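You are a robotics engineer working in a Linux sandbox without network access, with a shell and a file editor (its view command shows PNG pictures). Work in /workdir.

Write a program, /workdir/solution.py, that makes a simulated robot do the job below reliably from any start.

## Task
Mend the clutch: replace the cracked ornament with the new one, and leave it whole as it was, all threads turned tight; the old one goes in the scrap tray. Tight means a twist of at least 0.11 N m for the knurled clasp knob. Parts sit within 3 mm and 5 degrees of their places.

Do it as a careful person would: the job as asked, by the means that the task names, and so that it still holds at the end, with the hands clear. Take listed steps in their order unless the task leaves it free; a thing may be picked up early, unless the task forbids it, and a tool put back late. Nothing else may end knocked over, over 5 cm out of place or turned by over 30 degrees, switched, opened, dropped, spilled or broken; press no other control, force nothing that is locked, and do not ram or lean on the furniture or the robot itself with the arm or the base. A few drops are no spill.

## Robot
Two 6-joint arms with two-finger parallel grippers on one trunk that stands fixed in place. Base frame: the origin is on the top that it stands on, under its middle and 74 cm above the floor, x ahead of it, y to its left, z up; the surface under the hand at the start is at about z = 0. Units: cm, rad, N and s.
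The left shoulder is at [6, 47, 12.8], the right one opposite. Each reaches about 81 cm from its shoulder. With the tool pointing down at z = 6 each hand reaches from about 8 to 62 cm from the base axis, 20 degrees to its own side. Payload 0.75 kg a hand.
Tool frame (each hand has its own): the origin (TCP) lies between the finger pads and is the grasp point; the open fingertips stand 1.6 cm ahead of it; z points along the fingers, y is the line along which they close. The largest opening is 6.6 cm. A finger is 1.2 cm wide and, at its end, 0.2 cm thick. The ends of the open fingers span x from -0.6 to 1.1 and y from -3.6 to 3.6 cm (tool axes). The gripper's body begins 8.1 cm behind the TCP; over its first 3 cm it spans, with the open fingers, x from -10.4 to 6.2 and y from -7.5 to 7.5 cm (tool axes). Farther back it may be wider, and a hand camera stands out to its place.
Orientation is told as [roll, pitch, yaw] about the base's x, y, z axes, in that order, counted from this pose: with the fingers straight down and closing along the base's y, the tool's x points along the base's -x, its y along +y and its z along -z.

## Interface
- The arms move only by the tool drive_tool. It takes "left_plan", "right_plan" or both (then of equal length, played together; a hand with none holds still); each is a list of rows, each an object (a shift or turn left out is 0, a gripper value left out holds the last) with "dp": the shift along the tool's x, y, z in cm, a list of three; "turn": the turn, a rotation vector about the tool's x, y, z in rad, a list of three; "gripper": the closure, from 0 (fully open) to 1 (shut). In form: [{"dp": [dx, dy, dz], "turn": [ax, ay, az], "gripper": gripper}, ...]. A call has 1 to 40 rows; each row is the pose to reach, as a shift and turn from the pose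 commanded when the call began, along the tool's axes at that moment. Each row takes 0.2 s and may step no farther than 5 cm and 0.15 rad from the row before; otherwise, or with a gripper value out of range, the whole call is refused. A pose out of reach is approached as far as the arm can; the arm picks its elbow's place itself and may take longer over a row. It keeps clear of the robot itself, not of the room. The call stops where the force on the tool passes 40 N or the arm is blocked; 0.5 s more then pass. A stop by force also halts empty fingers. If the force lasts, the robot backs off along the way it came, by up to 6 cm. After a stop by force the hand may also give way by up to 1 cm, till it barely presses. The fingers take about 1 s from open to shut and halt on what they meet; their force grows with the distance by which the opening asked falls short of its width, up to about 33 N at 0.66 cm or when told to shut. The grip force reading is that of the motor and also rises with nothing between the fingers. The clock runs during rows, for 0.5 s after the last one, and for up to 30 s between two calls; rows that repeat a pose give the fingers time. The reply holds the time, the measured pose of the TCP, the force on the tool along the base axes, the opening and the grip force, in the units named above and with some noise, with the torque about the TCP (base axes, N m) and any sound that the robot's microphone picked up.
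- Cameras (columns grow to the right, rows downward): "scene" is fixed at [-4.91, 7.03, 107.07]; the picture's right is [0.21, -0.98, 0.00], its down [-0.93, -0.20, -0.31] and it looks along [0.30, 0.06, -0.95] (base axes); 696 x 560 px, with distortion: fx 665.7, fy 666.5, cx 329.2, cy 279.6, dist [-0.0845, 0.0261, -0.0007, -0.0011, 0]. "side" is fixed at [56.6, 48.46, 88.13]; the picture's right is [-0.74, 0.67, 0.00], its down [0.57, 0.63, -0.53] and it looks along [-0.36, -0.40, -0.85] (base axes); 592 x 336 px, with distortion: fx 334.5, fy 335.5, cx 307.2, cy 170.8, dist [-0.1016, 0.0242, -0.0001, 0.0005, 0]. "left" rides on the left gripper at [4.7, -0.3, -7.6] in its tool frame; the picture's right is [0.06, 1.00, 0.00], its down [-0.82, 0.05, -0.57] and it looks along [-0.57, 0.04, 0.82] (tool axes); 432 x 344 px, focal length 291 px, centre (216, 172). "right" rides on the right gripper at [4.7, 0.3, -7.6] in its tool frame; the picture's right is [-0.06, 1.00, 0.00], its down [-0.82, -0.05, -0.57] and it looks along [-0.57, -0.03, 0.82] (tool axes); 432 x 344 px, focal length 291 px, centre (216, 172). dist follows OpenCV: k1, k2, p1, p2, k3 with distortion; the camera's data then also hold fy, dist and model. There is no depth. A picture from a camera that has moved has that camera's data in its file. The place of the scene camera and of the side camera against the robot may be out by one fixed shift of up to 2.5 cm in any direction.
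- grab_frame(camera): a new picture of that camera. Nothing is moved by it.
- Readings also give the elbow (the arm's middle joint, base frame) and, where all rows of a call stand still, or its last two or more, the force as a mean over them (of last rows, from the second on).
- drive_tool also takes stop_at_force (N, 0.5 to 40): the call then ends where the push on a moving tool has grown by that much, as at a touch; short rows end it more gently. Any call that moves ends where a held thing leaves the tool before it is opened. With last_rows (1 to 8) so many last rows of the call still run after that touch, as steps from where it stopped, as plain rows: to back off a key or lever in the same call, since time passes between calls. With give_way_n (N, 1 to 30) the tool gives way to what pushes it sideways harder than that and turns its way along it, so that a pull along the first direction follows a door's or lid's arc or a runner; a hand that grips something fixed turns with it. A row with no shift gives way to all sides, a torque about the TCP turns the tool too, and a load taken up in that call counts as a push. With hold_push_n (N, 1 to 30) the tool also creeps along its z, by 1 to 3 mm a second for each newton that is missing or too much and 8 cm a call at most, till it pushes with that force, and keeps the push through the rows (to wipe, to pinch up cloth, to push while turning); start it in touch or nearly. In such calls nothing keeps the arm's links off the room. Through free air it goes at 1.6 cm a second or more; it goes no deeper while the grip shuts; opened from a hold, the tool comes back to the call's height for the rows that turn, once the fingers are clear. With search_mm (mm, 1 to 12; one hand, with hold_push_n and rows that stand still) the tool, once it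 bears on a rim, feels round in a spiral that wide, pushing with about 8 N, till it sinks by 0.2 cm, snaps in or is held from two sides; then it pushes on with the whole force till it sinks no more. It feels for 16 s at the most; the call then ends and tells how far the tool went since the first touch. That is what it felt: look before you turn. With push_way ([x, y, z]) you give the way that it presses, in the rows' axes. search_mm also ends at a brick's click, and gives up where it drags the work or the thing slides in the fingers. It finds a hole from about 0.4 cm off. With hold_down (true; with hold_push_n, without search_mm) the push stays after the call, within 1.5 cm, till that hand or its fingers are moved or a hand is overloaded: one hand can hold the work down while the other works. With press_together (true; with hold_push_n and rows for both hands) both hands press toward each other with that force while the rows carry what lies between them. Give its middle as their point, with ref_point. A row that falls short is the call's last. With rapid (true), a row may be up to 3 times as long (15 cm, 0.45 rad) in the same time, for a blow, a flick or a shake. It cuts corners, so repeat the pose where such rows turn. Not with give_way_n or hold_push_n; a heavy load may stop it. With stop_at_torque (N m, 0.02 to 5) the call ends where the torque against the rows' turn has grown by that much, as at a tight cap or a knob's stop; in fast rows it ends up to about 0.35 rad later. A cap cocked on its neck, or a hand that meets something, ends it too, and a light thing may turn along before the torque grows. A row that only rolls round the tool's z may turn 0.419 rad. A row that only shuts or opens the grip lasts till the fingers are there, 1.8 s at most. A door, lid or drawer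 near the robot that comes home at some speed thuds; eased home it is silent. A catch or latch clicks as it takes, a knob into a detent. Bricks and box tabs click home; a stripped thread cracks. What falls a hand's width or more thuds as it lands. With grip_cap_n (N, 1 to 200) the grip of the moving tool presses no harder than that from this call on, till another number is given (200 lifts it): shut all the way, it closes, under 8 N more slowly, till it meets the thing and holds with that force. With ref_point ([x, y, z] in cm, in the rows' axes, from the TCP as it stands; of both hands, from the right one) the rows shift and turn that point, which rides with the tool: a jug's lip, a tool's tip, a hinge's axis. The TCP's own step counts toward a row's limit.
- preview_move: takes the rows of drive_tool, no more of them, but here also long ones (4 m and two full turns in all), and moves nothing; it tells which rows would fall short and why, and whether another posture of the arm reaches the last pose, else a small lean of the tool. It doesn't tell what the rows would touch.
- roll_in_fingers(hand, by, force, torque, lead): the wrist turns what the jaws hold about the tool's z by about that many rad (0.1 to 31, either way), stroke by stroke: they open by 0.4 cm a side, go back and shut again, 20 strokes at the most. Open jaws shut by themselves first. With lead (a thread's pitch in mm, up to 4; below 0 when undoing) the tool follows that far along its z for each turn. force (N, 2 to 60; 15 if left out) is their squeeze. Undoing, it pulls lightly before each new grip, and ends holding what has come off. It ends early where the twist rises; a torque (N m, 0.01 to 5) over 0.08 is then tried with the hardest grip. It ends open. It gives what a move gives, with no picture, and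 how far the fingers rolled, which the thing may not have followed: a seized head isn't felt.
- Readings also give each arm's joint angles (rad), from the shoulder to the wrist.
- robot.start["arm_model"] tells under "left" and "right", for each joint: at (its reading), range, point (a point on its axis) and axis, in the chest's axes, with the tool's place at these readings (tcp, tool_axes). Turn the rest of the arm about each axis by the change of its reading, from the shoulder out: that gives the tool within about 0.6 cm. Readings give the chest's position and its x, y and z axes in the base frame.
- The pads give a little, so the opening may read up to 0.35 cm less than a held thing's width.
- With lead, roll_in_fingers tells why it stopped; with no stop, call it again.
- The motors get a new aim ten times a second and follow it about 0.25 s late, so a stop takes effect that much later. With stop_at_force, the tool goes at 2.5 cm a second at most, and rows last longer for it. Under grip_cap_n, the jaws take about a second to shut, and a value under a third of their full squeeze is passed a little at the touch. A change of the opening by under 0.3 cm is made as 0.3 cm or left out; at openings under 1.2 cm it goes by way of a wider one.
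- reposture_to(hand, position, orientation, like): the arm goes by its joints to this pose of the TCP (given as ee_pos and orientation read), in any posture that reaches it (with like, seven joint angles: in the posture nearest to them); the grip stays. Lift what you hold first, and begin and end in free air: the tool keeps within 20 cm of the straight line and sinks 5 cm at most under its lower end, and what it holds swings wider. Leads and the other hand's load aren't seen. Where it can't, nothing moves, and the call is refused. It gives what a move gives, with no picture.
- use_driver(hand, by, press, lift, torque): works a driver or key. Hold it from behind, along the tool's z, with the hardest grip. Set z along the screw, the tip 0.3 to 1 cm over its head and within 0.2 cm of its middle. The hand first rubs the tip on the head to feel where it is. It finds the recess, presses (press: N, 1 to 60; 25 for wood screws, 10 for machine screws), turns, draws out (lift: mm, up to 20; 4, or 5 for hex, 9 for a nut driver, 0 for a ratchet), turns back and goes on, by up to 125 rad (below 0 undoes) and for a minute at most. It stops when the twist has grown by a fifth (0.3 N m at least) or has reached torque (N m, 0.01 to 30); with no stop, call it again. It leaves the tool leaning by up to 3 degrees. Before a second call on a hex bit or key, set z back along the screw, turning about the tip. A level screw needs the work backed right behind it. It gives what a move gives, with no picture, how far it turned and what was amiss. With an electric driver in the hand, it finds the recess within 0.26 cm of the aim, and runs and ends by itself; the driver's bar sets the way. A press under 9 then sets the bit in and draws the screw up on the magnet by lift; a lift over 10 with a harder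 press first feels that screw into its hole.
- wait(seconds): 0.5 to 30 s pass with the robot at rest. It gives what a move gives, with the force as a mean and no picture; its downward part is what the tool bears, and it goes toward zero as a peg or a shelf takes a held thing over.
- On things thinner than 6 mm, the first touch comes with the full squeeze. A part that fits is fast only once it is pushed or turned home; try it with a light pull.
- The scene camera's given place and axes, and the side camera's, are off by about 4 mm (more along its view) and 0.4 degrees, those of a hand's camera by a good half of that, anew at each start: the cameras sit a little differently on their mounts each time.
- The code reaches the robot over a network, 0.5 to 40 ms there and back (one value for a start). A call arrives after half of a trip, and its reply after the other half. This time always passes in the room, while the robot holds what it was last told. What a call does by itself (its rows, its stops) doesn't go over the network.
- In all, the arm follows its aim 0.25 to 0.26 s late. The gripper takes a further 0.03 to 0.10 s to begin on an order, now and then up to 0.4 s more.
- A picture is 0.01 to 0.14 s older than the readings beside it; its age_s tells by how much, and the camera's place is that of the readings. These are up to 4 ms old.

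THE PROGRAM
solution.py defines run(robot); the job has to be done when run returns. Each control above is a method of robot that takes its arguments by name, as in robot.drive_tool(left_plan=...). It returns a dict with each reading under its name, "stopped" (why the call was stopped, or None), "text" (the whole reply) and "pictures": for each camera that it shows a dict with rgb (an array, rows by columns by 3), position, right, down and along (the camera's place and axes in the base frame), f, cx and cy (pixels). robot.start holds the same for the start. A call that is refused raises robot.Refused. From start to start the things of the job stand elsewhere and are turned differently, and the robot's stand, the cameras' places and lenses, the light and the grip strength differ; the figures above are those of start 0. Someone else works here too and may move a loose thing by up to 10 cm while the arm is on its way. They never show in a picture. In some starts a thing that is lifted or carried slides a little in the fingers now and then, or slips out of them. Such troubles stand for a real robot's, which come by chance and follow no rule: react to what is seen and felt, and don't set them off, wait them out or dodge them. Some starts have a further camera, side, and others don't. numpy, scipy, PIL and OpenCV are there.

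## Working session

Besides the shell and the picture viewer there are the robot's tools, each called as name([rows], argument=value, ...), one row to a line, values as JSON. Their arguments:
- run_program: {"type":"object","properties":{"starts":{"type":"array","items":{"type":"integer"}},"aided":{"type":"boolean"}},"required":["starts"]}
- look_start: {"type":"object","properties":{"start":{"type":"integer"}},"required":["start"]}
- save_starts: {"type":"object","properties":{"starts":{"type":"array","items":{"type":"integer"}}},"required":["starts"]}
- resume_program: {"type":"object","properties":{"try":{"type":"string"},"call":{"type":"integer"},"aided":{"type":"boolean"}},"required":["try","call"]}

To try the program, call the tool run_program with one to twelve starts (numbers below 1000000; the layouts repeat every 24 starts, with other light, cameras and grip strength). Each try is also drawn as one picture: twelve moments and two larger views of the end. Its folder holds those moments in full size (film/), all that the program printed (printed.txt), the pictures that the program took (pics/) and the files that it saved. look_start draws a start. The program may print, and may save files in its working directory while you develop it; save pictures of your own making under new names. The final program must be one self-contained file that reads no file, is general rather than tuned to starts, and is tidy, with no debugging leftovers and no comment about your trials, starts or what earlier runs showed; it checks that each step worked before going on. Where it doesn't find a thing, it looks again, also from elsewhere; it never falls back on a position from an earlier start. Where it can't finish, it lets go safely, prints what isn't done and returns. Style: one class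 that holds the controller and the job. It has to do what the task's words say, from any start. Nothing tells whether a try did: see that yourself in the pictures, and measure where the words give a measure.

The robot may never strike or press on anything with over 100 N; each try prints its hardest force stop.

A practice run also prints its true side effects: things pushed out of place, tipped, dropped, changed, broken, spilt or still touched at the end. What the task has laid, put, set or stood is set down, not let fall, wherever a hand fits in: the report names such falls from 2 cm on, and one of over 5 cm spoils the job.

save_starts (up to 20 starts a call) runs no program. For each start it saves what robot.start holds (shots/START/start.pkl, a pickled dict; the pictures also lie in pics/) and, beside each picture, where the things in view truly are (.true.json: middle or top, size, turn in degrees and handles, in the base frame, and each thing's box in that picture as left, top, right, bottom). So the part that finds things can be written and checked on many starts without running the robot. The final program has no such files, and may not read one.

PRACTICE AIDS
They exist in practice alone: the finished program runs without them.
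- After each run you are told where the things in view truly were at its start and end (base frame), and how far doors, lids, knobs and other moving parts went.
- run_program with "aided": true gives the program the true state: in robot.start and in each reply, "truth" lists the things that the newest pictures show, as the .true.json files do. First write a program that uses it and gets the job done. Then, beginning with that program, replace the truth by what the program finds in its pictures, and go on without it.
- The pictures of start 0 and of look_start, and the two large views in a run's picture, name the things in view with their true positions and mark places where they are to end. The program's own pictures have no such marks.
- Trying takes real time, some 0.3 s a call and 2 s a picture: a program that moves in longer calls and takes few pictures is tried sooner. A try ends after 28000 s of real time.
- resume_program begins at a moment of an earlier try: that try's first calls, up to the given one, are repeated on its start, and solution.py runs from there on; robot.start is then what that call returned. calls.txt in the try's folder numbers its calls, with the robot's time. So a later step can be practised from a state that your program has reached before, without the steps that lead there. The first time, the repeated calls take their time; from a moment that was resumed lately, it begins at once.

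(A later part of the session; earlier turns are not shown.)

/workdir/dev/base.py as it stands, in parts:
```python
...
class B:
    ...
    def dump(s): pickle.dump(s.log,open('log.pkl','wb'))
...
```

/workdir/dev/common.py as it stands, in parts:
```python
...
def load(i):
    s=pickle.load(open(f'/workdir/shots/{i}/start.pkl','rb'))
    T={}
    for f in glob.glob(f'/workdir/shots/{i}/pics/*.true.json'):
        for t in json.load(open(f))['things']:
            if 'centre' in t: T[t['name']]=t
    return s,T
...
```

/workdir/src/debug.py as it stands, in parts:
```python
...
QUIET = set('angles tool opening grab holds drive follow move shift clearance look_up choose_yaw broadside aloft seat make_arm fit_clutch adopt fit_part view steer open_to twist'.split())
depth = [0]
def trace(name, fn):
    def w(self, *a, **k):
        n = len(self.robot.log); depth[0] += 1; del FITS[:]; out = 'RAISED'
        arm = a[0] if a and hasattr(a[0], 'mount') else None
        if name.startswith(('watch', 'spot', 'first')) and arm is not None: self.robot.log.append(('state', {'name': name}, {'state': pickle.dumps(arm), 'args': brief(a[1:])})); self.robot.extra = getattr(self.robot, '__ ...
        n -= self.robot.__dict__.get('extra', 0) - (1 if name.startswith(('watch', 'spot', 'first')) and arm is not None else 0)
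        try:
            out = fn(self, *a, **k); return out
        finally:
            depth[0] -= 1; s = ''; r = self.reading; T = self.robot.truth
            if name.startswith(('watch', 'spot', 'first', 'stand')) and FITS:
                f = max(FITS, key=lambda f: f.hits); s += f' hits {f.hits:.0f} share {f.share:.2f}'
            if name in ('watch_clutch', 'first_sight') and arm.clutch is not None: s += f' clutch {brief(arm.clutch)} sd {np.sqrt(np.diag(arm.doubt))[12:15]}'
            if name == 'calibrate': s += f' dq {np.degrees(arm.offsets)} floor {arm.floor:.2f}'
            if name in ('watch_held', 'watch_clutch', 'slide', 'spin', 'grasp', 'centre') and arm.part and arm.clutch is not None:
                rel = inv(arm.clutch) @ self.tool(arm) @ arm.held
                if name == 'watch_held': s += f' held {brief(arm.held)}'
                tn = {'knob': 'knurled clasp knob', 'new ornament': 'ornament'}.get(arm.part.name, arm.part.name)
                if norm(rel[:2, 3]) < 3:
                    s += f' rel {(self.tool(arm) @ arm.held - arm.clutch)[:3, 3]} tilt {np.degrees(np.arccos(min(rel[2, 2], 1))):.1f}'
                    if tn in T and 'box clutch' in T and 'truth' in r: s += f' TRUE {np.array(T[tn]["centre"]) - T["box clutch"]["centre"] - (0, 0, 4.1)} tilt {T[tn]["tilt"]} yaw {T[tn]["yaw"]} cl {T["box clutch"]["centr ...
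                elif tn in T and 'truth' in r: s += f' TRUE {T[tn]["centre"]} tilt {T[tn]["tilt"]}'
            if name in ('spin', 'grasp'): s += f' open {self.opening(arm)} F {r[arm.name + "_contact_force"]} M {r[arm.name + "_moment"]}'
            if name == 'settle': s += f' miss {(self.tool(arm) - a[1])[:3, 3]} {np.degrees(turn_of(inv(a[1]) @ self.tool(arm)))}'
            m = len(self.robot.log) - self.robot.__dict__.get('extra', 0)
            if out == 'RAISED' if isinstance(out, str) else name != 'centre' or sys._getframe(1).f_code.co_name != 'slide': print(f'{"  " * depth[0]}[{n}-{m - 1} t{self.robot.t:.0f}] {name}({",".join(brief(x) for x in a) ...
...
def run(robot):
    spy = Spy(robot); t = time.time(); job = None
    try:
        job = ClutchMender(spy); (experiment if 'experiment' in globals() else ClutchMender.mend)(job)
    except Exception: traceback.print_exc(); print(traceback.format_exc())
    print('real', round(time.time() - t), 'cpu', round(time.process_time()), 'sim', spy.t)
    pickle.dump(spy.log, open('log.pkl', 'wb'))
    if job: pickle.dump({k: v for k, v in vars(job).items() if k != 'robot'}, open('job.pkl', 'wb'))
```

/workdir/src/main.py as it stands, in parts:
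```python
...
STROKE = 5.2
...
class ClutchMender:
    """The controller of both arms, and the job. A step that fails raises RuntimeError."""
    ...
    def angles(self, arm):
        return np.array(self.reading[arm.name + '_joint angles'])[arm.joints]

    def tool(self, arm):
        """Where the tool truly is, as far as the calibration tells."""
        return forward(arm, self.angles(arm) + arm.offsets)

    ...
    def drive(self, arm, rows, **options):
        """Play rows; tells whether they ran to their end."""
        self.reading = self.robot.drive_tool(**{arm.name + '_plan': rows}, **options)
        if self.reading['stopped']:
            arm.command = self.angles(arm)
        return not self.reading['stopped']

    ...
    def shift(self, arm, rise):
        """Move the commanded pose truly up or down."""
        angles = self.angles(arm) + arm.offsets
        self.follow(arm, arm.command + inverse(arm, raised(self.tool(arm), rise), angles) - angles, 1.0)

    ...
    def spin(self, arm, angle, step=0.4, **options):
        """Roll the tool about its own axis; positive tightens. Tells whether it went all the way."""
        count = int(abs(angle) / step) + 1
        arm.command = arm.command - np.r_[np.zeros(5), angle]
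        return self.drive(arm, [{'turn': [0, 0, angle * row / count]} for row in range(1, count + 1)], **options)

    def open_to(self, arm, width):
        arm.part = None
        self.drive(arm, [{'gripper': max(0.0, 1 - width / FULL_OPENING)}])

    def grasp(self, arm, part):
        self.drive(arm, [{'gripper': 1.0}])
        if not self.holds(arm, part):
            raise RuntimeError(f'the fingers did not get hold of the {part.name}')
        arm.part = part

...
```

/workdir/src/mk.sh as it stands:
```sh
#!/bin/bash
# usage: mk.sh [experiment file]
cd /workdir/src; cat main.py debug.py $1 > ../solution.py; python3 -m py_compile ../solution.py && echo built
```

```bash
cd /workdir; sed -n '/scrap_old_ornament/,$p' runs/011_start0/printed.txt | cut -c1-250
```

```text
  [87-139 t177] scrap_old_ornament() -> None
      [140-141 t181] travel(left,T[28.   45.12 28.  ]z[ 0. -0.]) -> None
    [140-141 t181] park(left) -> None
    [142-141 t181] park(right) -> None
    [142-142 t181] find(new ornament) -> [36.01 -7.95  1.  ]
    [143-142 t181] plan(new ornament,[[36.01 -7.95  1.  ],[18.15  9.6  13.44]],[left,right]) -> {merit=0.25 arm=left lean=0.30 yaws=[-1.07,-0.06]}
      [143-142 t181] park(right) -> None
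    [143-142 t181] use(left) -> None
        [144-145 t190] travel(left,T[32.2  -1.49  9.33]z[  5.5 -10. ]) -> None
      [144-145 t190] face(left,[36.01 -7.95  1.  ],20) -> None
      [146-146 t190] spot(left,new ornament,[36.01 -7.95  1.  ]) -> [36.04 -8.4   1.38] hits 16 share 0.71
      [147-146 t190] plan(new ornament,[[36.04 -8.4   1.38]],[left],[0.30]) -> {merit=1.81 arm=left lean=0.30 yaws=[-1.07]}
      [147-149 t195] travel(left,T[36.   -8.32  5.35]z[  8.1 -14.9]) -> None
      [150-157 t201] settle(left,T[36.   -8.32  5.35]z[  8.1 -14.9]) -> None miss [-0.08  0.    0.04] [ 0.33 -0.03 -0.44]
      [158-158 t201] spot(left,new ornament,[36.04 -8.4   1.38]) -> [36.03 -8.36  1.45] hits 20 share 0.92
      [159-160 t202] settle(left,T[35.98 -8.28  3.42]z[  8.1 -14.9]) -> None miss [-0.01  0.02  0.08] [ 0.11  0.14 -0.53]
      [161-163 t205] slide(left,[0.20,0,0.95],T[36.03 -8.36  1.45]z[0. 0.],0,0.10,0.40) -> -0.18
      [164-164 t206] grasp(left,new ornament) -> None TRUE [36.8, -8.1, 1.0] tilt 0 open 3.58 F [-1.1, 2.1, 2.7] M [-0.13, 0.02, 0.0]
      [166-166 t207] watch_held(left) -> True hits 19 share 0.91 held T[ 0.24 -0.    0.94]z[-16.   -0.5] TRUE [36.6, -7.8, 2.4] tilt 2
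    [143-166 t207] pick_up(left,new ornament,[36.01 -7.95  1.  ],0.30) -> None
      [167-169 t214] travel(left,T[18.08  9.61 18.91]z[16.3 -1.3]) -> None
      [171-170 t214] watch_held(left,..) -> True hits 18 share 0.87 held T[ 0.24 -0.01  0.94]z[-16.1  -0.4] rel [ 0.01 -0.07  5.42] tilt 0.4 TRUE [ 0.1 -0.1  5.4] tilt 1 yaw 30.0 cl [18.9, 9.9, 8.0] 0
      [171-170 t214] watch_clutch(left,..,True) -> True hits 136 share 0.98 clutch T[18.14  9.61 12.41]z[0.4 0.1] sd [0.18 0.39 0.25] rel [ 0.03 -0.08  5.44] tilt 0.6 TRUE [ 0.1 -0.1  5.4] tilt 1 yaw 30.0 cl [18.9, 9.9, 8.0] 0
      [171-173 t216] settle(left,T[18.15  9.64 18.59]z[15.6 -1.4]) -> None miss [-0.01 -0.04 -0.04] [0.23 0.06 0.16]
      [175-174 t216] watch_held(left,..) -> True hits 18 share 0.87 held T[ 0.24 -0.01  0.94]z[-16.   -0.6] rel [ 0.03 -0.03  5.16] tilt 0.1 TRUE [0.  0.  5.2] tilt 1 yaw 29.0 cl [18.9, 9.9, 8.0] 0
      [175-174 t216] watch_clutch(left,..,False) -> True hits 134 share 0.94 clutch T[18.2   9.6  12.41]z[0.4 0.1] sd [0.18 0.38 0.25] rel [-0.03 -0.01  5.19] tilt 0.1 TRUE [0.  0.  5.2] tilt 1 yaw 29.0 cl [18.9, 9.9, 8.0] 0
      [175-181 t222] slide(left,[0.52 0.   1.9 ],T[18.2   9.6  12.41]z[0.4 0.1],3.05) -> 3.06 rel [0.03 0.02 4.06] tilt 0.6 TRUE [0.2 0.1 4. ] tilt 2 yaw 29.0 cl [18.9, 9.9, 8.0] 0
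      [183-182 t222] watch_held(left,..) -> True hits 18 share 0.91 held T[ 0.24 -0.01  0.95]z[-16.   -0.7] rel [0.04 0.02 4.05] tilt 0.6 TRUE [0.2 0.1 4. ] tilt 2 yaw 29.0 cl [18.9, 9.9, 8.0] 0
      [183-182 t222] watch_clutch(left,..,False) -> True hits 131 share 0.93 clutch T[18.14  9.57 12.41]z[0.4 0.1] sd [0.18 0.38 0.24] rel [0.1  0.06 4.04] tilt 0.6 TRUE [0.2 0.1 4. ] tilt 2 yaw 29.0 cl [18.9, 9.9, 8.0] 0
      [183-190 t228] centre(left,[0.52 0.   1.91],T[18.14  9.57 12.41]z[0.4 0.1],0.03) -> None rel [-0.05 -0.    4.15] tilt 0.8 TRUE [0. 0. 4.] tilt 1 yaw 29.0 cl [18.9, 9.9, 8.0] 0
      [191-212 t244] slide(left,[0.52 0.   1.91],T[18.14  9.57 12.41]z[0.4 0.1],2.40,0.04,0.15) -> 2.25 rel [ 0.01 -0.01  3.25] tilt 1.1 TRUE [ 0.1 -0.1  3.3] tilt 2 yaw 28.0 cl [18.9, 9.9, 8.0] 0
      [214-213 t244] watch_held(left,..) -> True hits 18 share 0.87 held T[ 0.25 -0.01  0.94]z[-16.1  -0.6] rel [ 0.01 -0.01  3.25] tilt 1.2 TRUE [ 0.1 -0.1  3.3] tilt 2 yaw 28.0 cl [18.9, 9.9, 8.0] 0
      [214-213 t244] watch_clutch(left,..,False) -> True hits 117 share 0.85 clutch T[18.13  9.62 12.39]z[ 0.5 -0. ] sd [0.18 0.38 0.24] rel [ 0.   -0.07  3.3 ] tilt 1.3 TRUE [ 0.1 -0.1  3.3] tilt 2 yaw 28.0 cl [18.9, 9.9, 8.0] 0
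      [214-225 t253] slide(left,[ 0.53 -0.    1.9 ],T[18.13  9.62 12.39]z[ 0.5 -0. ],-1) -> 0.16 rel [ 0.01 -0.03  1.16] tilt 1.7 TRUE [0.1 0.  1. ] tilt 2 yaw 28.0 cl [18.9, 9.9, 8.0] 0
      [227-226 t253] watch_held(left,..) -> True hits 18 share 0.91 held T[ 0.24 -0.    0.94]z[-16.2  -0.9] rel [ 0.02 -0.03  1.16] tilt 1.3 TRUE [0.1 0.  1. ] tilt 2 yaw 28.0 cl [18.9, 9.9, 8.0] 0
      [227-226 t253] watch_clutch(left,..,True) -> True hits 86 share 0.87 clutch T[18.12  9.64 12.51]z[0.  0.3] sd [0.19 0.38 0.24] rel [ 0.04 -0.05  1.04] tilt 0.9 TRUE [0.1 0.  1. ] tilt 2 yaw 28.0 cl [18.9, 9.9, 8.0] 0
    [167-226 t253] offer(left,-0.06,0.30,2.45) -> True
  [140-228 t256] fit_new_ornament() -> None
      [229-228 t256] park(right) -> None
    [229-228 t256] use(left) -> None
        [230-232 t263] travel(left,T[ 6.09 18.59 11.1 ]z[ 0. -0.]) -> None
      [230-232 t263] face(left,[ 6.4  12.9   1.45],20) -> None
      [233-233 t263] spot(left,knob,[ 6.4  12.9   1.45]) -> [ 6.32 12.97  1.25] hits 72 share 0.90
      [234-233 t263] plan(knob,[[ 6.32 12.97  1.25]],[left],[0]) -> {merit=2.00 arm=left lean=0 yaws=[-2.76]}
      [234-236 t269] travel(left,T[ 6.32 12.97  5.1 ]z[-0. -0.]) -> None
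      [237-239 t272] settle(left,T[ 6.32 12.97  5.1 ]z[-0. -0.]) -> None miss [ 0.09  0.03 -0.06] [ 0.03 -0.12 -0.33]
      [240-240 t272] spot(left,knob,[ 6.32 12.97  1.25]) -> [ 6.52 13.02  1.58] hits 53 share 0.66
      [241-241 t272] settle(left,T[ 6.52 13.02  3.43]z[-0. -0.]) -> None miss [-0.1  -0.07 -0.01] [ 0.09 -0.09 -0.34]
      [242-245 t275] slide(left,[0,0,0.85],T[ 6.52 13.02  1.58]z[0. 0.],0,0.10,0.40) -> 0.01
      [246-246 t277] grasp(left,knob) -> None TRUE [7.0, 13.3, 1.0] tilt 0 open 2.33 F [-0.6, -1.0, 4.9] M [0.03, 0.05, 0.0]
      [248-248 t278] watch_held(left) -> True hits 47 share 0.90 held T[-0.12  0.    1.18]z[-2.2 -0.6] TRUE [7.0, 13.9, 3.1] tilt 2
    [229-248 t278] pick_up(left,knob,[ 6.4  12.9   1.45],0) -> None
      [249-252 t286] travel(left,T[17.95  9.69 19.19]z[ 2.2 -0.9]) -> None
      [254-253 t286] watch_held(left,..) -> True hits 48 share 0.94 held T[-0.06  0.    1.1 ]z[-2.5 -0.2] rel [-0.82 -0.33  5.56] tilt 1.1 TRUE [-0.7 -0.3  5.6] tilt 1 yaw 31.0 cl [18.9, 9.9, 8.0] 0
      [254-253 t286] watch_clutch(left,..,True) -> True hits 152 share 0.97 clutch T[18.17  9.6  12.45]z[0.  0.1] sd [0.17 0.39 0.24] rel [-0.87 -0.3   5.63] tilt 1.2 TRUE [-0.7 -0.3  5.6] tilt 1 yaw 31.0 cl [18.9, 9.9, 8.0] 0
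      [254-259 t291] settle(left,T[18.06  9.62 18.75]z[ 2.5 -0.5]) -> None miss [-0.04 -0.09 -0.08] [ 0.02  0.31 -0.15]
      [261-260 t291] watch_held(left,..) -> True hits 49 share 0.94 held T[-0.04  0.01  1.07]z[-2.6  0.8] rel [-0.06 -0.07  5.15] tilt 1.2 TRUE [ 0.1 -0.1  5.1] tilt 2 yaw 32.0 cl [18.9, 9.9, 8.0] 0
      [261-260 t291] watch_clutch(left,..,False) -> True hits 176 share 0.95 clutch T[18.19  9.61 12.48]z[ 0. -0.] sd [0.17 0.39 0.24] rel [-0.08 -0.08  5.13] tilt 1.3 TRUE [ 0.1 -0.1  5.1] tilt 2 yaw 32.0 cl [18.9, 9.9, 8.0] 0
      [261-267 t296] slide(left,[ 0.   -0.01  2.07],T[18.19  9.61 12.48]z[ 0. -0.],3.05) -> 3.05 rel [-0.04  0.01  4.05] tilt 1.4 TRUE [0.1 0.  4. ] tilt 2 yaw 32.0 cl [18.9, 9.9, 8.0] 0
      [269-268 t296] watch_held(left,..) -> True hits 50 share 0.96 held T[-0.04  0.    1.06]z[-2.7  1.9] rel [-0.04  0.01  4.06] tilt 2.4 TRUE [0.1 0.  4. ] tilt 2 yaw 32.0 cl [18.9, 9.9, 8.0] 0
      [269-268 t296] watch_clutch(left,..,False) -> True hits 161 share 0.91 clutch T[18.22  9.6  12.49]z[0. 0.] sd [0.17 0.39 0.24] rel [-0.07  0.02  4.03] tilt 2.3 TRUE [0.1 0.  4. ] tilt 2 yaw 32.0 cl [18.9, 9.9, 8.0] 0
      [269-276 t302] centre(left,[ 0.01 -0.03  2.06],T[18.22  9.6  12.49]z[0. 0.],0.03) -> None rel [0.08 0.06 4.  ] tilt 2.4 TRUE [0.3 0.  4. ] tilt 2 yaw 32.0 cl [18.9, 9.9, 8.0] 0
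      [277-284 t308] slide(left,[ 0.01 -0.03  2.06],T[18.22  9.6  12.49]z[0. 0.],2.40,0.04,0.15) -> 2.69 rel [-0.02  0.12  3.69] tilt 3.2 TRUE [0.2 0.1 3.7] tilt 3 yaw 32.0 cl [18.9, 9.9, 8.0] 0
      [286-285 t308] watch_held(left,..) -> True hits 50 share 0.96 held T[-0.04  0.01  1.06]z[-4.1  2.5] rel [-0.02  0.12  3.7 ] tilt 4.0 TRUE [0.2 0.1 3.7] tilt 3 yaw 32.0 cl [18.9, 9.9, 8.0] 0
      [286-285 t308] watch_clutch(left,..,False) -> True hits 159 share 0.94 clutch T[18.18  9.65 12.47]z[ 0.1 -0.1] sd [0.17 0.39 0.24] rel [0.03 0.07 3.74] tilt 4.1 TRUE [0.2 0.1 3.7] tilt 3 yaw 32.0 cl [18.9, 9.9, 8.0] 0
      [286-291 t312] slide(left,[ 0.03 -0.04  2.05],T[18.18  9.65 12.47]z[ 0.1 -0.1],-1) -> 2.53 rel [-0.06  0.08  3.53] tilt 4.1 TRUE [0.  0.  3.5] tilt 0 yaw 30.0 cl [19.1, 10.1, 8.0] 0
      [293-292 t312] watch_held(left,..) -> True hits 49 share 0.96 held T[-0.06 -0.    1.08]z[-5.5  0.2] rel [-0.05  0.07  3.51] tilt 2.9 TRUE [0.  0.  3.5] tilt 0 yaw 30.0 cl [19.1, 10.1, 8.0] 0
      [293-292 t312] watch_clutch(left,..,True) -> True hits 153 share 0.91 clutch T[18.25  9.72 12.5 ]z[0.  0.1] sd [0.18 0.38 0.24] rel [-0.12 -0.    3.48] tilt 2.9 TRUE [0.  0.  3.5] tilt 0 yaw 30.0 cl [19.1, 10.1, 8.0] 0
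    [249-292 t312] offer(left,-0.06,0,0.10) -> True
  [229-292 t312] put_knob_on(left) -> None
[1-292 t312] mend() -> None
real 261 cpu 14 sim 312.2
```

View /workdir/runs/011_start0/film.png

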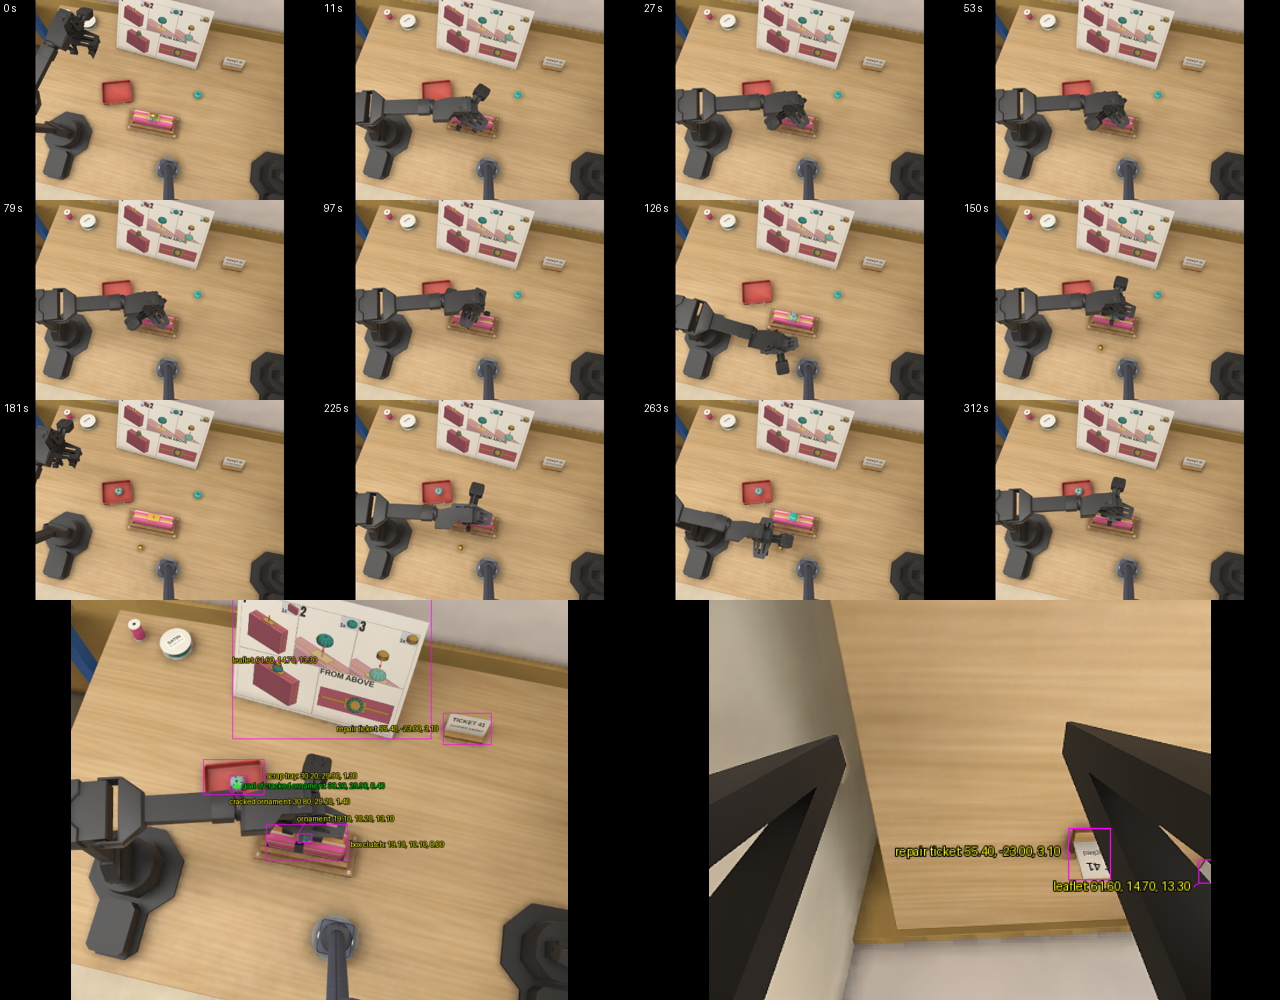

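```bash
cd /workdir; python3 - <<'E'
d=open('src/debug.py').read()
d=d.replace("        job = ClutchMender(spy); (exp","""        if 'RESUME' in globals():
            job = ClutchMender.__new__(ClutchMender); job.robot = spy; vars(job).update(pickle.load(open(f'/workdir/runs/{RESUME[0]}/job.pkl', 'rb')))
            if len(RESUME) > 1: vars(job).update(pickle.loads(pickle.load(open(f'/workdir/runs/{RESUME[0]}/snaps.pkl', 'rb'))[RESUME[1]]))
        else: job = ClutchMender(spy)
        (exp""")
d=d.replace("        try:\n            out = fn(","        if depth[0] <= 4 and n - 1 not in SNAPS: SNAPS[n - 1] = pickle.dumps({k: v for k, v in vars(self).items() if k not in ('robot', 'table')} | {'reading': {k: v for k, v in self.reading.items() if k != 'pictures'}})\n        try:\n            out = fn(")
d=d.replace("depth = [0]\n","depth = [0]; SNAPS = {}\n")
d=d.replace("    pickle.dump(spy.log,","    pickle.dump(SNAPS, open('snaps.pkl', 'wb')); pickle.dump(spy.log,")
open('src/debug.py','w').write(d)
E
cat > src/e1.py <<'E'
RESUME=('011_start0',)
def show(job,arm,tag):
    r=job.reading; T=job.robot.truth; k=T.get('knurled clasp knob',{}); o=T.get('ornament',{}); c=T.get('box clutch',{})
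    print(tag,'j6 %.3f cmd %.3f'%(job.angles(arm)[5],arm.command[5]),'F',r['left_contact_force'],'M',r['left_moment'],'open',r['left_opening'],r['left_grasp_force'],'knob',k.get('centre'),k.get('yaw'),k.get('tilt'),'orn',o.get('yaw'),'cl',c.get('centre'),c.get('yaw'),c.get('tilt'),'z %.2f'%job.tool(arm)[2,3],r.get('stopped'))
def experiment(job):
    arm=job.arms[0]; knob=job.knob
    job.shift(arm,-0.2); show(job,arm,'start')
    job.spin(arm,arm.command[5]+2.6); show(job,arm,'first')
    for i in range(6):
        job.open_to(arm,knob.width+1.2); job.spin(arm,-STROKE); job.shift(arm,-0.06); job.grasp(arm,knob); job.spin(arm,STROKE); show(job,arm,i)
    job.open_to(arm,knob.width+1.2); job.spin(arm,-STROKE); job.grasp(arm,knob)
    for i in range(26):
        job.spin(arm,0.2); show(job,arm,'s%d'%i)
        if abs(job.reading['left_moment'][2])>0.2: break
E
src/mk.sh e1.py
```

```text
built
```

resume_program(try="011_start0", call=292, aided=true)

```text
start 0: the program ran to its end; ended at 393 s after 57 calls; force stops 0; side effects: clasp knob is still touched; picture: runs/012_start0/film.png
truly, at the start (base frame, cm): ornament middle [36.8, -8.2, 1.0], turned -28.0 degrees; knurled clasp knob middle [19.0, 10.0, 15.1], turned -90.0 degrees; cracked ornament middle [19.0, 10.0, 13.1], turned -90.0 degrees; scrap tray top [30.2, 29.9, 0.4], turned -72.0 degrees; scrap tray middle [30.2, 29.9, 1.3], turned -72.0 degrees; box clutch middle [19.0, 10.0, 8.0], turned -90.0 degrees; leaflet middle [61.6, 14.7, 13.3], turned -95.0 degrees; ribbon reel middle [65.8, 55.0, 1.3], turned -40.0 degrees
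truly, at the end (base frame, cm): ornament middle [18.5, 10.2, 13.2], turned 28.0 degrees; knurled clasp knob middle [18.4, 10.1, 15.2], turned 25.0 degrees; cracked ornament middle [30.8, 29.2, 1.4], turned -118.0 degrees; scrap tray top [30.2, 29.9, 0.4], turned -72.0 degrees; box clutch middle [18.8, 10.1, 8.1], turned -90.0 degrees; scrap tray middle [30.2, 29.9, 1.3], turned -72.0 degrees; leaflet middle [61.6, 14.7, 13.3], turned -95.0 degrees; repair ticket middle [55.4, -23.0, 3.1], turned -90.0 degrees
.1, 15.2] 106.0 3 orn 28.0 cl [18.8, 10.1, 8.1] -90.0 3 z 16.01 None
[51-51 t388] spin(left,0.20) -> True rel [-0.58  0.05  2.43] tilt 6.4 TRUE [-0.4  0.   3. ] tilt 3 yaw 94.0 cl [18.8, 10.1, 8.1] 3 open 2.24 F [-0.9, -1.2, -0.8] M [0.03, 0.1, 0.1]
s15 j6 -0.586 cmd -0.600 F [-0.9, -1.2, -0.8] M [0.03, 0.1, 0.1] open 2.24 33.2 knob [18.4, 10.1, 15.2] 94.0 3 orn 28.0 cl [18.8, 10.1, 8.1] -90.0 3 z 16.01 None
[52-52 t389] spin(left,0.20) -> True rel [-0.59  0.06  2.43] tilt 6.8 TRUE [-0.4  0.   3. ] tilt 3 yaw 83.0 cl [18.8, 10.1, 8.1] 3 open 2.24 F [-1.2, -1.7, -0.1] M [0.1, 0.19, 0.12]
s16 j6 -0.787 cmd -0.800 F [-1.2, -1.7, -0.1] M [0.1, 0.19, 0.12] open 2.24 33.0 knob [18.4, 10.1, 15.2] 83.0 3 orn 28.0 cl [18.8, 10.1, 8.1] -90.0 3 z 16.01 None
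[53-53 t390] spin(left,0.20) -> True rel [-0.56  0.08  2.43] tilt 7.2 TRUE [-0.4  0.   3. ] tilt 3 yaw 71.0 cl [18.8, 10.1, 8.1] 3 open 2.24 F [-0.8, -1.6, 0.5] M [0.07, 0.22, 0.12]
s17 j6 -0.983 cmd -1.000 F [-0.8, -1.6, 0.5] M [0.07, 0.22, 0.12] open 2.24 33.5 knob [18.4, 10.1, 15.2] 71.0 3 orn 28.0 cl [18.8, 10.1, 8.1] -90.0 3 z 16.01 None
[54-54 t391] spin(left,0.20) -> True rel [-0.56  0.09  2.43] tilt 7.4 TRUE [-0.4  0.   3. ] tilt 3 yaw 60.0 cl [18.8, 10.1, 8.1] 3 open 2.24 F [0.6, -2.1, 1.0] M [0.09, 0.22, 0.12]
s18 j6 -1.180 cmd -1.200 F [0.6, -2.1, 1.0] M [0.09, 0.22, 0.12] open 2.24 33.5 knob [18.4, 10.1, 15.2] 60.0 3 orn 28.0 cl [18.8, 10.1, 8.1] -90.0 3 z 16.01 None
[55-55 t391] spin(left,0.20) -> True rel [-0.57  0.1   2.43] tilt 7.6 TRUE [-0.3  0.   3. ] tilt 3 yaw 48.0 cl [18.7, 10.1, 8.1] 3 open 2.24 F [-0.5, 0.4, 1.5] M [0.01, 0.03, 0.09]
s19 j6 -1.389 cmd -1.400 F [-0.5, 0.4, 1.5] M [0.01, 0.03, 0.09] open 2.24 32.8 knob [18.4, 10.1, 15.2] 48.0 3 orn 28.0 cl [18.7, 10.1, 8.1] -90.0 3 z 16.01 None
[56-56 t392] spin(left,0.20) -> True rel [-0.58  0.11  2.43] tilt 7.7 TRUE [-0.3  0.   3. ] tilt 3 yaw 37.0 cl [18.7, 10.1, 8.1] 3 open 2.24 F [-1.1, -0.3, 0.9] M [0.07, 0.1, 0.15]
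s20 j6 -1.583 cmd -1.600 F [-1.1, -0.3, 0.9] M [0.07, 0.1, 0.15] open 2.24 33.0 knob [18.4, 10.1, 15.2] 37.0 3 orn 28.0 cl [18.7, 10.1, 8.1] -90.0 3 z 16.01 None
[57-57 t393] spin(left,0.20) -> True rel [-0.58  0.12  2.43] tilt 7.8 TRUE [-0.4  0.   3. ] tilt 3 yaw 25.0 cl [18.8, 10.1, 8.1] 3 open 2.24 F [-0.8, -2.3, 0.3] M [0.17, 0.11, 0.29]
s21 j6 -1.778 cmd -1.800 F [-0.8, -2.3, 0.3] M [0.17, 0.11, 0.29] open 2.24 33.4 knob [18.4, 10.1, 15.2] 25.0 3 orn 28.0 cl [18.8, 10.1, 8.1] -90.0 3 z 16.01 None
real 81 cpu 1 sim 392.8
```

```bash
cd /workdir; grep -v '^\[' runs/012_start0/printed.txt | cut -c1-220; sed -n '1,/take_knob_off/p' runs/011_start0/printed.txt | grep -E 'spin|grasp|slide|watch' | cut -c1-230
```

```text
start j6 1.302 cmd 1.298 F [0.5, -0.3, 5.6] M [-0.19, 0.03, -0.03] open 2.32 32.7 knob [19.0, 10.1, 15.6] 30.0 0 orn 28.0 cl [19.0, 10.1, 8.0] -90.0 0 z 17.05 None
first j6 -2.581 cmd -2.600 F [0.0, 2.2, 3.1] M [-0.27, 0.13, 0.1] open 2.32 33.0 knob [18.6, 10.1, 15.6] 167.0 2 orn 28.0 cl [18.8, 10.1, 8.1] -90.0 2 z 16.98 None
0 j6 -2.587 cmd -2.600 F [1.3, -3.0, 4.4] M [0.06, 0.11, 0.09] open 2.36 33.0 knob [18.6, 10.1, 15.5] -128.0 2 orn 28.0 cl [18.9, 10.1, 8.1] -90.0 2 z 16.40 None
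1 j6 -2.585 cmd -2.600 F [-0.6, -0.1, 0.1] M [-0.13, 0.0, 0.05] open 2.25 33.3 knob [18.5, 10.1, 15.5] -66.0 2 orn 28.0 cl [18.8, 10.1, 8.1] -90.0 2 z 16.28 None
2 j6 -2.587 cmd -2.600 F [-1.1, 0.7, -0.1] M [-0.04, -0.08, 0.09] open 2.23 33.2 knob [18.5, 10.2, 15.4] 19.0 2 orn 28.0 cl [18.8, 10.1, 8.1] -90.0 2 z 16.24 None
3 j6 -2.585 cmd -2.600 F [-0.5, -2.1, 2.1] M [-0.08, 0.15, 0.13] open 2.39 33.1 knob [18.5, 10.1, 15.3] 88.0 2 orn 28.0 cl [18.8, 10.1, 8.1] -90.0 2 z 16.15 None
4 j6 -2.581 cmd -2.600 F [-1.0, 0.6, 0.2] M [-0.21, -0.06, 0.06] open 2.36 32.6 knob [18.5, 10.1, 15.3] -172.0 2 orn 28.0 cl [18.8, 10.1, 8.1] -90.0 2 z 16.09 None
5 j6 -2.581 cmd -2.600 F [-0.4, 0.2, -0.7] M [-0.14, -0.06, 0.11] open 2.33 33.1 knob [18.5, 10.1, 15.2] -104.0 2 orn 28.0 cl [18.8, 10.1, 8.1] -90.0 2 z 16.01 None
s0 j6 2.414 cmd 2.400 F [0.3, -2.7, 0.7] M [0.09, 0.04, 0.09] open 2.25 33.0 knob [18.5, 10.1, 15.2] -93.0 2 orn 28.0 cl [18.8, 10.1, 8.1] -90.0 2 z 15.96 None
s1 j6 2.217 cmd 2.200 F [0.9, -4.9, 1.3] M [0.18, 0.04, 0.09] open 2.25 33.3 knob [18.5, 10.1, 15.2] -104.0 2 orn 28.0 cl [18.8, 10.1, 8.1] -90.0 2 z 15.96 None
s2 j6 2.012 cmd 2.000 F [0.0, -1.8, 0.2] M [0.03, 0.08, 0.11] open 2.25 32.5 knob [18.5, 10.1, 15.2] -116.0 2 orn 28.0 cl [18.8, 10.1, 8.1] -90.0 2 z 15.95 None
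s3 j6 1.815 cmd 1.800 F [-0.4, -3.0, 0.5] M [0.02, 0.0, 0.08] open 2.25 33.0 knob [18.5, 10.1, 15.2] -127.0 2 orn 28.0 cl [18.8, 10.1, 8.1] -90.0 2 z 15.95 None
s4 j6 1.618 cmd 1.600 F [-1.3, 0.7, 0.7] M [-0.26, -0.03, 0.05] open 2.25 33.2 knob [18.5, 10.1, 15.2] -139.0 2 orn 28.0 cl [18.8, 10.1, 8.1] -90.0 2 z 15.96 None
s5 j6 1.410 cmd 1.400 F [-0.4, 0.9, -0.7] M [-0.17, -0.06, 0.09] open 2.25 33.0 knob [18.5, 10.1, 15.2] -151.0 2 orn 28.0 cl [18.8, 10.1, 8.1] -90.0 2 z 16.01 None
s6 j6 1.215 cmd 1.200 F [-0.5, 1.8, 0.1] M [-0.3, -0.03, 0.07] open 2.25 32.7 knob [18.5, 10.1, 15.2] -162.0 2 orn 28.0 cl [18.8, 10.1, 8.1] -90.0 2 z 16.01 None
s7 j6 1.019 cmd 1.000 F [0.4, -1.1, -0.6] M [-0.06, 0.18, 0.13] open 2.25 33.4 knob [18.5, 10.1, 15.2] -173.0 2 orn 28.0 cl [18.8, 10.1, 8.1] -90.0 2 z 16.01 None
s8 j6 0.810 cmd 0.800 F [-0.9, 1.3, -0.1] M [-0.22, -0.03, 0.06] open 2.25 32.6 knob [18.5, 10.1, 15.2] 175.0 2 orn 28.0 cl [18.8, 10.1, 8.1] -90.0 2 z 16.01 None
s9 j6 0.618 cmd 0.600 F [-0.6, -1.5, -0.2] M [-0.02, 0.17, 0.05] open 2.24 33.5 knob [18.5, 10.1, 15.2] 163.0 2 orn 28.0 cl [18.8, 10.1, 8.1] -90.0 2 z 16.01 None
s10 j6 0.412 cmd 0.400 F [-1.2, 0.5, -0.3] M [-0.18, -0.02, 0.12] open 2.24 33.1 knob [18.5, 10.1, 15.2] 152.0 2 orn 28.0 cl [18.8, 10.1, 8.1] -90.0 2 z 16.01 None
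s11 j6 0.213 cmd 0.200 F [-0.7, -2.8, -0.3] M [0.07, 0.12, 0.08] open 2.24 32.8 knob [18.5, 10.1, 15.2] 140.0 2 orn 28.0 cl [18.8, 10.1, 8.1] -90.0 2 z 16.01 None
s12 j6 0.021 cmd 0.000 F [-0.5, -1.0, -0.2] M [-0.02, 0.19, 0.1] open 2.24 33.0 knob [18.5, 10.1, 15.2] 129.0 2 orn 28.0 cl [18.8, 10.1, 8.1] -90.0 2 z 16.01 None
s13 j6 -0.182 cmd -0.200 F [0.1, -2.7, 0.8] M [0.06, 0.23, 0.09] open 2.24 33.1 knob [18.5, 10.1, 15.2] 117.0 2 orn 28.0 cl [18.8, 10.1, 8.1] -90.0 2 z 16.01 None
s14 j6 -0.384 cmd -0.400 F [-1.0, 0.4, 0.4] M [-0.05, 0.11, 0.09] open 2.24 33.3 knob [18.4, 10.1, 15.2] 106.0 3 orn 28.0 cl [18.8, 10.1, 8.1] -90.0 3 z 16.01 None
s15 j6 -0.586 cmd -0.600 F [-0.9, -1.2, -0.8] M [0.03, 0.1, 0.1] open 2.24 33.2 knob [18.4, 10.1, 15.2] 94.0 3 orn 28.0 cl [18.8, 10.1, 8.1] -90.0 3 z 16.01 None
s16 j6 -0.787 cmd -0.800 F [-1.2, -1.7, -0.1] M [0.1, 0.19, 0.12] open 2.24 33.0 knob [18.4, 10.1, 15.2] 83.0 3 orn 28.0 cl [18.8, 10.1, 8.1] -90.0 3 z 16.01 None
s17 j6 -0.983 cmd -1.000 F [-0.8, -1.6, 0.5] M [0.07, 0.22, 0.12] open 2.24 33.5 knob [18.4, 10.1, 15.2] 71.0 3 orn 28.0 cl [18.8, 10.1, 8.1] -90.0 3 z 16.01 None
s18 j6 -1.180 cmd -1.200 F [0.6, -2.1, 1.0] M [0.09, 0.22, 0.12] open 2.24 33.5 knob [18.4, 10.1, 15.2] 60.0 3 orn 28.0 cl [18.8, 10.1, 8.1] -90.0 3 z 16.01 None
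s19 j6 -1.389 cmd -1.400 F [-0.5, 0.4, 1.5] M [0.01, 0.03, 0.09] open 2.24 32.8 knob [18.4, 10.1, 15.2] 48.0 3 orn 28.0 cl [18.7, 10.1, 8.1] -90.0 3 z 16.01 None
s20 j6 -1.583 cmd -1.600 F [-1.1, -0.3, 0.9] M [0.07, 0.1, 0.15] open 2.24 33.0 knob [18.4, 10.1, 15.2] 37.0 3 orn 28.0 cl [18.7, 10.1, 8.1] -90.0 3 z 16.01 None
s21 j6 -1.778 cmd -1.800 F [-0.8, -2.3, 0.3] M [0.17, 0.11, 0.29] open 2.24 33.4 knob [18.4, 10.1, 15.2] 25.0 3 orn 28.0 cl [18.8, 10.1, 8.1] -90.0 3 z 16.01 None
real 81 cpu 1 sim 392.8
      [12-12 t11] watch_clutch(left) -> True hits 165 share 0.95 clutch T[18.4   9.81 12.56]z[-0.1 -0.1] sd [0.24 0.43 0.31]
      [14-14 t16] watch_clutch(left) -> True hits 123 share 0.87 clutch T[18.18  9.78 12.55]z[-0.1 -0. ] sd [0.17 0.4  0.29]
      [18-18 t21] watch_clutch(left) -> True hits 84 share 0.89 clutch T[18.2   9.7  12.48]z[-1.3 -0.8] sd [0.16 0.38 0.29]
      [21-21 t22] watch_clutch(left) -> True hits 79 share 0.91 clutch T[18.29  9.68 12.44]z[-1.3 -0.7] sd [0.16 0.38 0.27]
      [22-25 t26] slide(left,[0,0,0.85],T[18.22  9.65 15.54]z[-1.3 -0.7],0) -> -0.12
    [26-26 t27] grasp(left,knob) -> None rel [-0.06  0.01  3.1 ] tilt 0.1 TRUE [0. 0. 3.] tilt 0 yaw -90.0 cl [18.9, 9.9, 8.0] 0 open 2.4 F [1.0, 1.9, 2.5] M [-0.04, 0.06, -0.07]
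    [27-27 t30] spin(left,-5.20) -> True rel [-0.08  0.1   3.11] tilt 0.8 TRUE [0. 0. 3.] tilt 0 yaw -153.0 cl [18.9, 10.0, 8.0] 0 open 2.4 F [0.3, 2.4, 4.8] M [-0.08, 0.01, -0.1]
    [29-29 t34] spin(left,5.20) -> True open 3.6 F [-0.3, 2.2, 0.8] M [-0.09, -0.04, 0.05]
    [30-30 t36] grasp(left,knob) -> None rel [-0.14 -0.    2.98] tilt 0.4 TRUE [-0.1  0.   3. ] tilt 0 yaw -153.0 cl [18.9, 9.9, 8.0] 0 open 2.29 F [0.9, -0.2, 2.3] M [0.14, 0.04, 0.08]
    [31-31 t39] spin(left,-5.20) -> True rel [-0.12  0.09  3.05] tilt 0.9 TRUE [0.  0.  3.1] tilt 0 yaw 144.0 cl [18.9, 10.0, 8.0] 0 open 2.29 F [0.7, 2.5, 2.3] M [-0.09, -0.11, -0.12]
    [33-33 t43] spin(left,5.20) -> True open 3.69 F [0.7, -1.4, 1.0] M [-0.03, 0.01, 0.09]
    [34-34 t44] grasp(left,knob) -> None rel [-0.17  0.02  2.92] tilt 0.4 TRUE [0.  0.  3.1] tilt 0 yaw 144.0 cl [18.9, 10.0, 8.0] 0 open 2.38 F [1.4, -3.8, 2.4] M [0.16, 0.07, 0.13]
    [35-35 t48] spin(left,-5.20) -> True rel [-0.04  0.1   2.98] tilt 0.9 TRUE [0.  0.  3.2] tilt 0 yaw 82.0 cl [18.9, 10.1, 8.0] 0 open 2.38 F [0.1, 2.9, 2.8] M [-0.1, -0.02, -0.1]
    [37-37 t52] spin(left,5.20) -> True open 3.69 F [0.0, 0.4, 0.5] M [0.12, -0.02, 0.07]
    [38-38 t53] grasp(left,knob) -> None rel [-0.14 -0.02  2.84] tilt 0.4 TRUE [-0.1  0.   3.2] tilt 0 yaw 78.0 cl [18.9, 10.0, 8.0] 0 open 2.27 F [0.7, -0.1, 1.0] M [0.06, -0.03, 0.08]
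    [39-39 t56] spin(left,-5.20) -> True rel [-0.15 -0.04  2.98] tilt 1.1 TRUE [-0.1  0.   3.2] tilt 0 yaw 11.0 cl [18.9, 10.0, 8.0] 0 open 2.23 F [0.4, 1.1, 1.8] M [0.0, -0.04, -0.1]
    [41-41 t60] spin(left,5.20) -> True open 3.63 F [-0.6, 2.7, -0.2] M [-0.02, 0.02, 0.08]
    [42-42 t61] grasp(left,knob) -> None rel [-0.14 -0.03  2.9 ] tilt 0.4 TRUE [0.  0.  3.2] tilt 0 yaw 11.0 cl [18.9, 9.9, 8.0] 0 open 2.36 F [1.4, 0.2, 1.3] M [0.03, 0.04, 0.03]
    [43-43 t65] spin(left,-5.20) -> True rel [-0.1   0.05  2.93] tilt 0.8 TRUE [0.  0.  3.3] tilt 0 yaw -51.0 cl [18.9, 10.0, 8.0] 0 open 2.36 F [1.5, -2.4, 4.6] M [-0.08, 0.03, -0.06]
    [45-45 t69] spin(left,5.20) -> True open 3.67 F [0.9, -0.8, 0.7] M [0.06, -0.01, 0.04]
    [46-46 t70] grasp(left,knob) -> None rel [-0.14 -0.01  2.78] tilt 0.4 TRUE [-0.1  0.   3.3] tilt 0 yaw -52.0 cl [18.9, 9.9, 8.0] 0 open 2.34 F [1.3, 0.7, 1.7] M [0.0, 0.01, 0.02]
    [47-47 t73] spin(left,-5.20) -> True rel [-0.09  0.14  2.84] tilt 0.6 TRUE [0.  0.  3.4] tilt 0 yaw -118.0 cl [18.9, 10.0, 8.0] 0 open 2.31 F [0.8, 1.9, 2.7] M [0.06, 0.01, -0.11]
    [49-49 t78] spin(left,5.20) -> True open 3.61 F [-1.3, 3.9, -1.6] M [-0.11, -0.05, 0.05]
    [50-50 t79] grasp(left,knob) -> None rel [-0.21  0.13  2.79] tilt 0.8 TRUE [0.  0.  3.4] tilt 0 yaw -117.0 cl [18.9, 10.0, 8.0] 0 open 2.31 F [-1.0, 4.8, 0.7] M [-0.11, -0.03, 0.08]
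    [51-51 t82] spin(left,-5.20) -> True rel [-0.09  0.14  2.84] tilt 0.6 TRUE [0.  0.  3.4] tilt 0 yaw -178.0 cl [18.9, 10.0, 8.0] 0 open 2.29 F [1.5, -2.4, 5.1] M [0.12, 0.11, -0.1]
    [53-53 t86] spin(left,5.20) -> True open 3.69 F [-0.7, 1.0, 0.5] M [-0.03, 0.0, 0.07]
    [54-54 t88] grasp(left,knob) -> None rel [-0.21  0.13  2.79] tilt 0.8 TRUE [0.  0.  3.4] tilt 0 yaw -178.0 cl [18.9, 9.9, 8.0] 0 open 2.36 F [-1.1, 4.2, -0.5] M [-0.1, -0.01, 0.05]
    [55-55 t91] spin(left,-5.20) -> True rel [-0.11  0.08  2.84] tilt 0.8 TRUE [-0.1  0.   3.5] tilt 0 yaw 120.0 cl [18.9, 9.9, 8.0] 0 open 2.36 F [1.6, 3.0, -0.1] M [-0.08, -0.06, -0.06]
    [56-66 t99] slide(left,[0.06 0.02 0.73],T[18.29  9.68 12.44]z[-1.3 -0.7],4.60,0.20) -> 4.65 rel [-0.13 -0.07  4.65] tilt 0.7 TRUE [ 0.  -0.2  5.3] tilt 1 yaw 120.0 cl [18.9, 9.9, 8.0] 0
    [68-67 t99] watch_held(left,..) -> True hits 49 share 0.84 held T[ 0.37 -0.02  0.14]z[-0.5  0.9] rel [-0.16 -0.39  5.24] tilt 0.9 TRUE [ 0.  -0.2  5.3] tilt 1 yaw 120.0 cl [18.9, 9.9, 8.0] 0
    [68-67 t99] watch_clutch(left,..,True) -> True hits 48 share 0.92 clutch T[18.21  9.65 12.4 ]z[-0.7 -0.4] sd [0.16 0.38 0.28] rel [-0.07 -0.36  5.29] tilt 0.4 TRUE [ 0.  -0.2  5.3] tilt 1 yaw 120.0 cl [18.9, 9.9, 8.0] 0
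      [76-84 t121] slide(left,[ 0.37 -0.02  0.14],T[ 6.4  12.9   1.45]z[0. 0.],-1,0.30,0.40) -> 0.07 TRUE [7.0, 13.2, 1.3] tilt 0
```

```bash
cd /workdir; cat > src/e0.py <<'E'
def show(job,arm,tag):
    r=job.reading; T=job.robot.truth; k=T.get('knurled clasp knob',{}); o=T.get('ornament',{}); c=T.get('box clutch',{}); n=arm.name
    print(tag,'j6 %.3f lag %.1f'%(job.angles(arm)[5],1000*(job.angles(arm)[5]-arm.command[5])),'tw %.3f'%(job.tool(arm)[:3,2]@r[n+'_moment']),'F',r[n+'_contact_force'],'open',r[n+'_opening'],r[n+'_grasp_force'],'knob',k.get('centre'),k.get('yaw'),k.get('tilt'),'orn',o.get('yaw'),'cl',c.get('centre'),c.get('yaw'),c.get('tilt'),'tool',(job.tool(arm)-arm.clutch)[:3,3],r.get('stopped'),[(k,v) for k,v in r.items() if 'sound' in k or 'hear' in k])
E
cat src/e0.py > src/e1.py; cat >> src/e1.py <<'E'
RESUME=('012_start0',)
def experiment(job):
    arm=job.arms[0]; knob=job.knob
    for i in range(4):
        job.drive(arm,[{}]*6); show(job,arm,'still')
    print(job.reading['text'])
    for i in range(3):
        job.reading=job.robot.wait(seconds=2); show(job,arm,'wait')
    job.open_to(arm,knob.width+1.2); show(job,arm,'open'); job.spin(arm,-3); job.grasp(arm,knob); show(job,arm,'grasp')
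    for i in range(28):
        arm.command[5]-=0.07; job.drive(arm,[{'turn':[0,0,0.07]}]*5); show(job,arm,'s%d'%i)
        if 'crack' in job.reading['text'].replace('cracked ornament',''): print(job.reading['text'][:900])
E
src/mk.sh e1.py
```

```text
built
```

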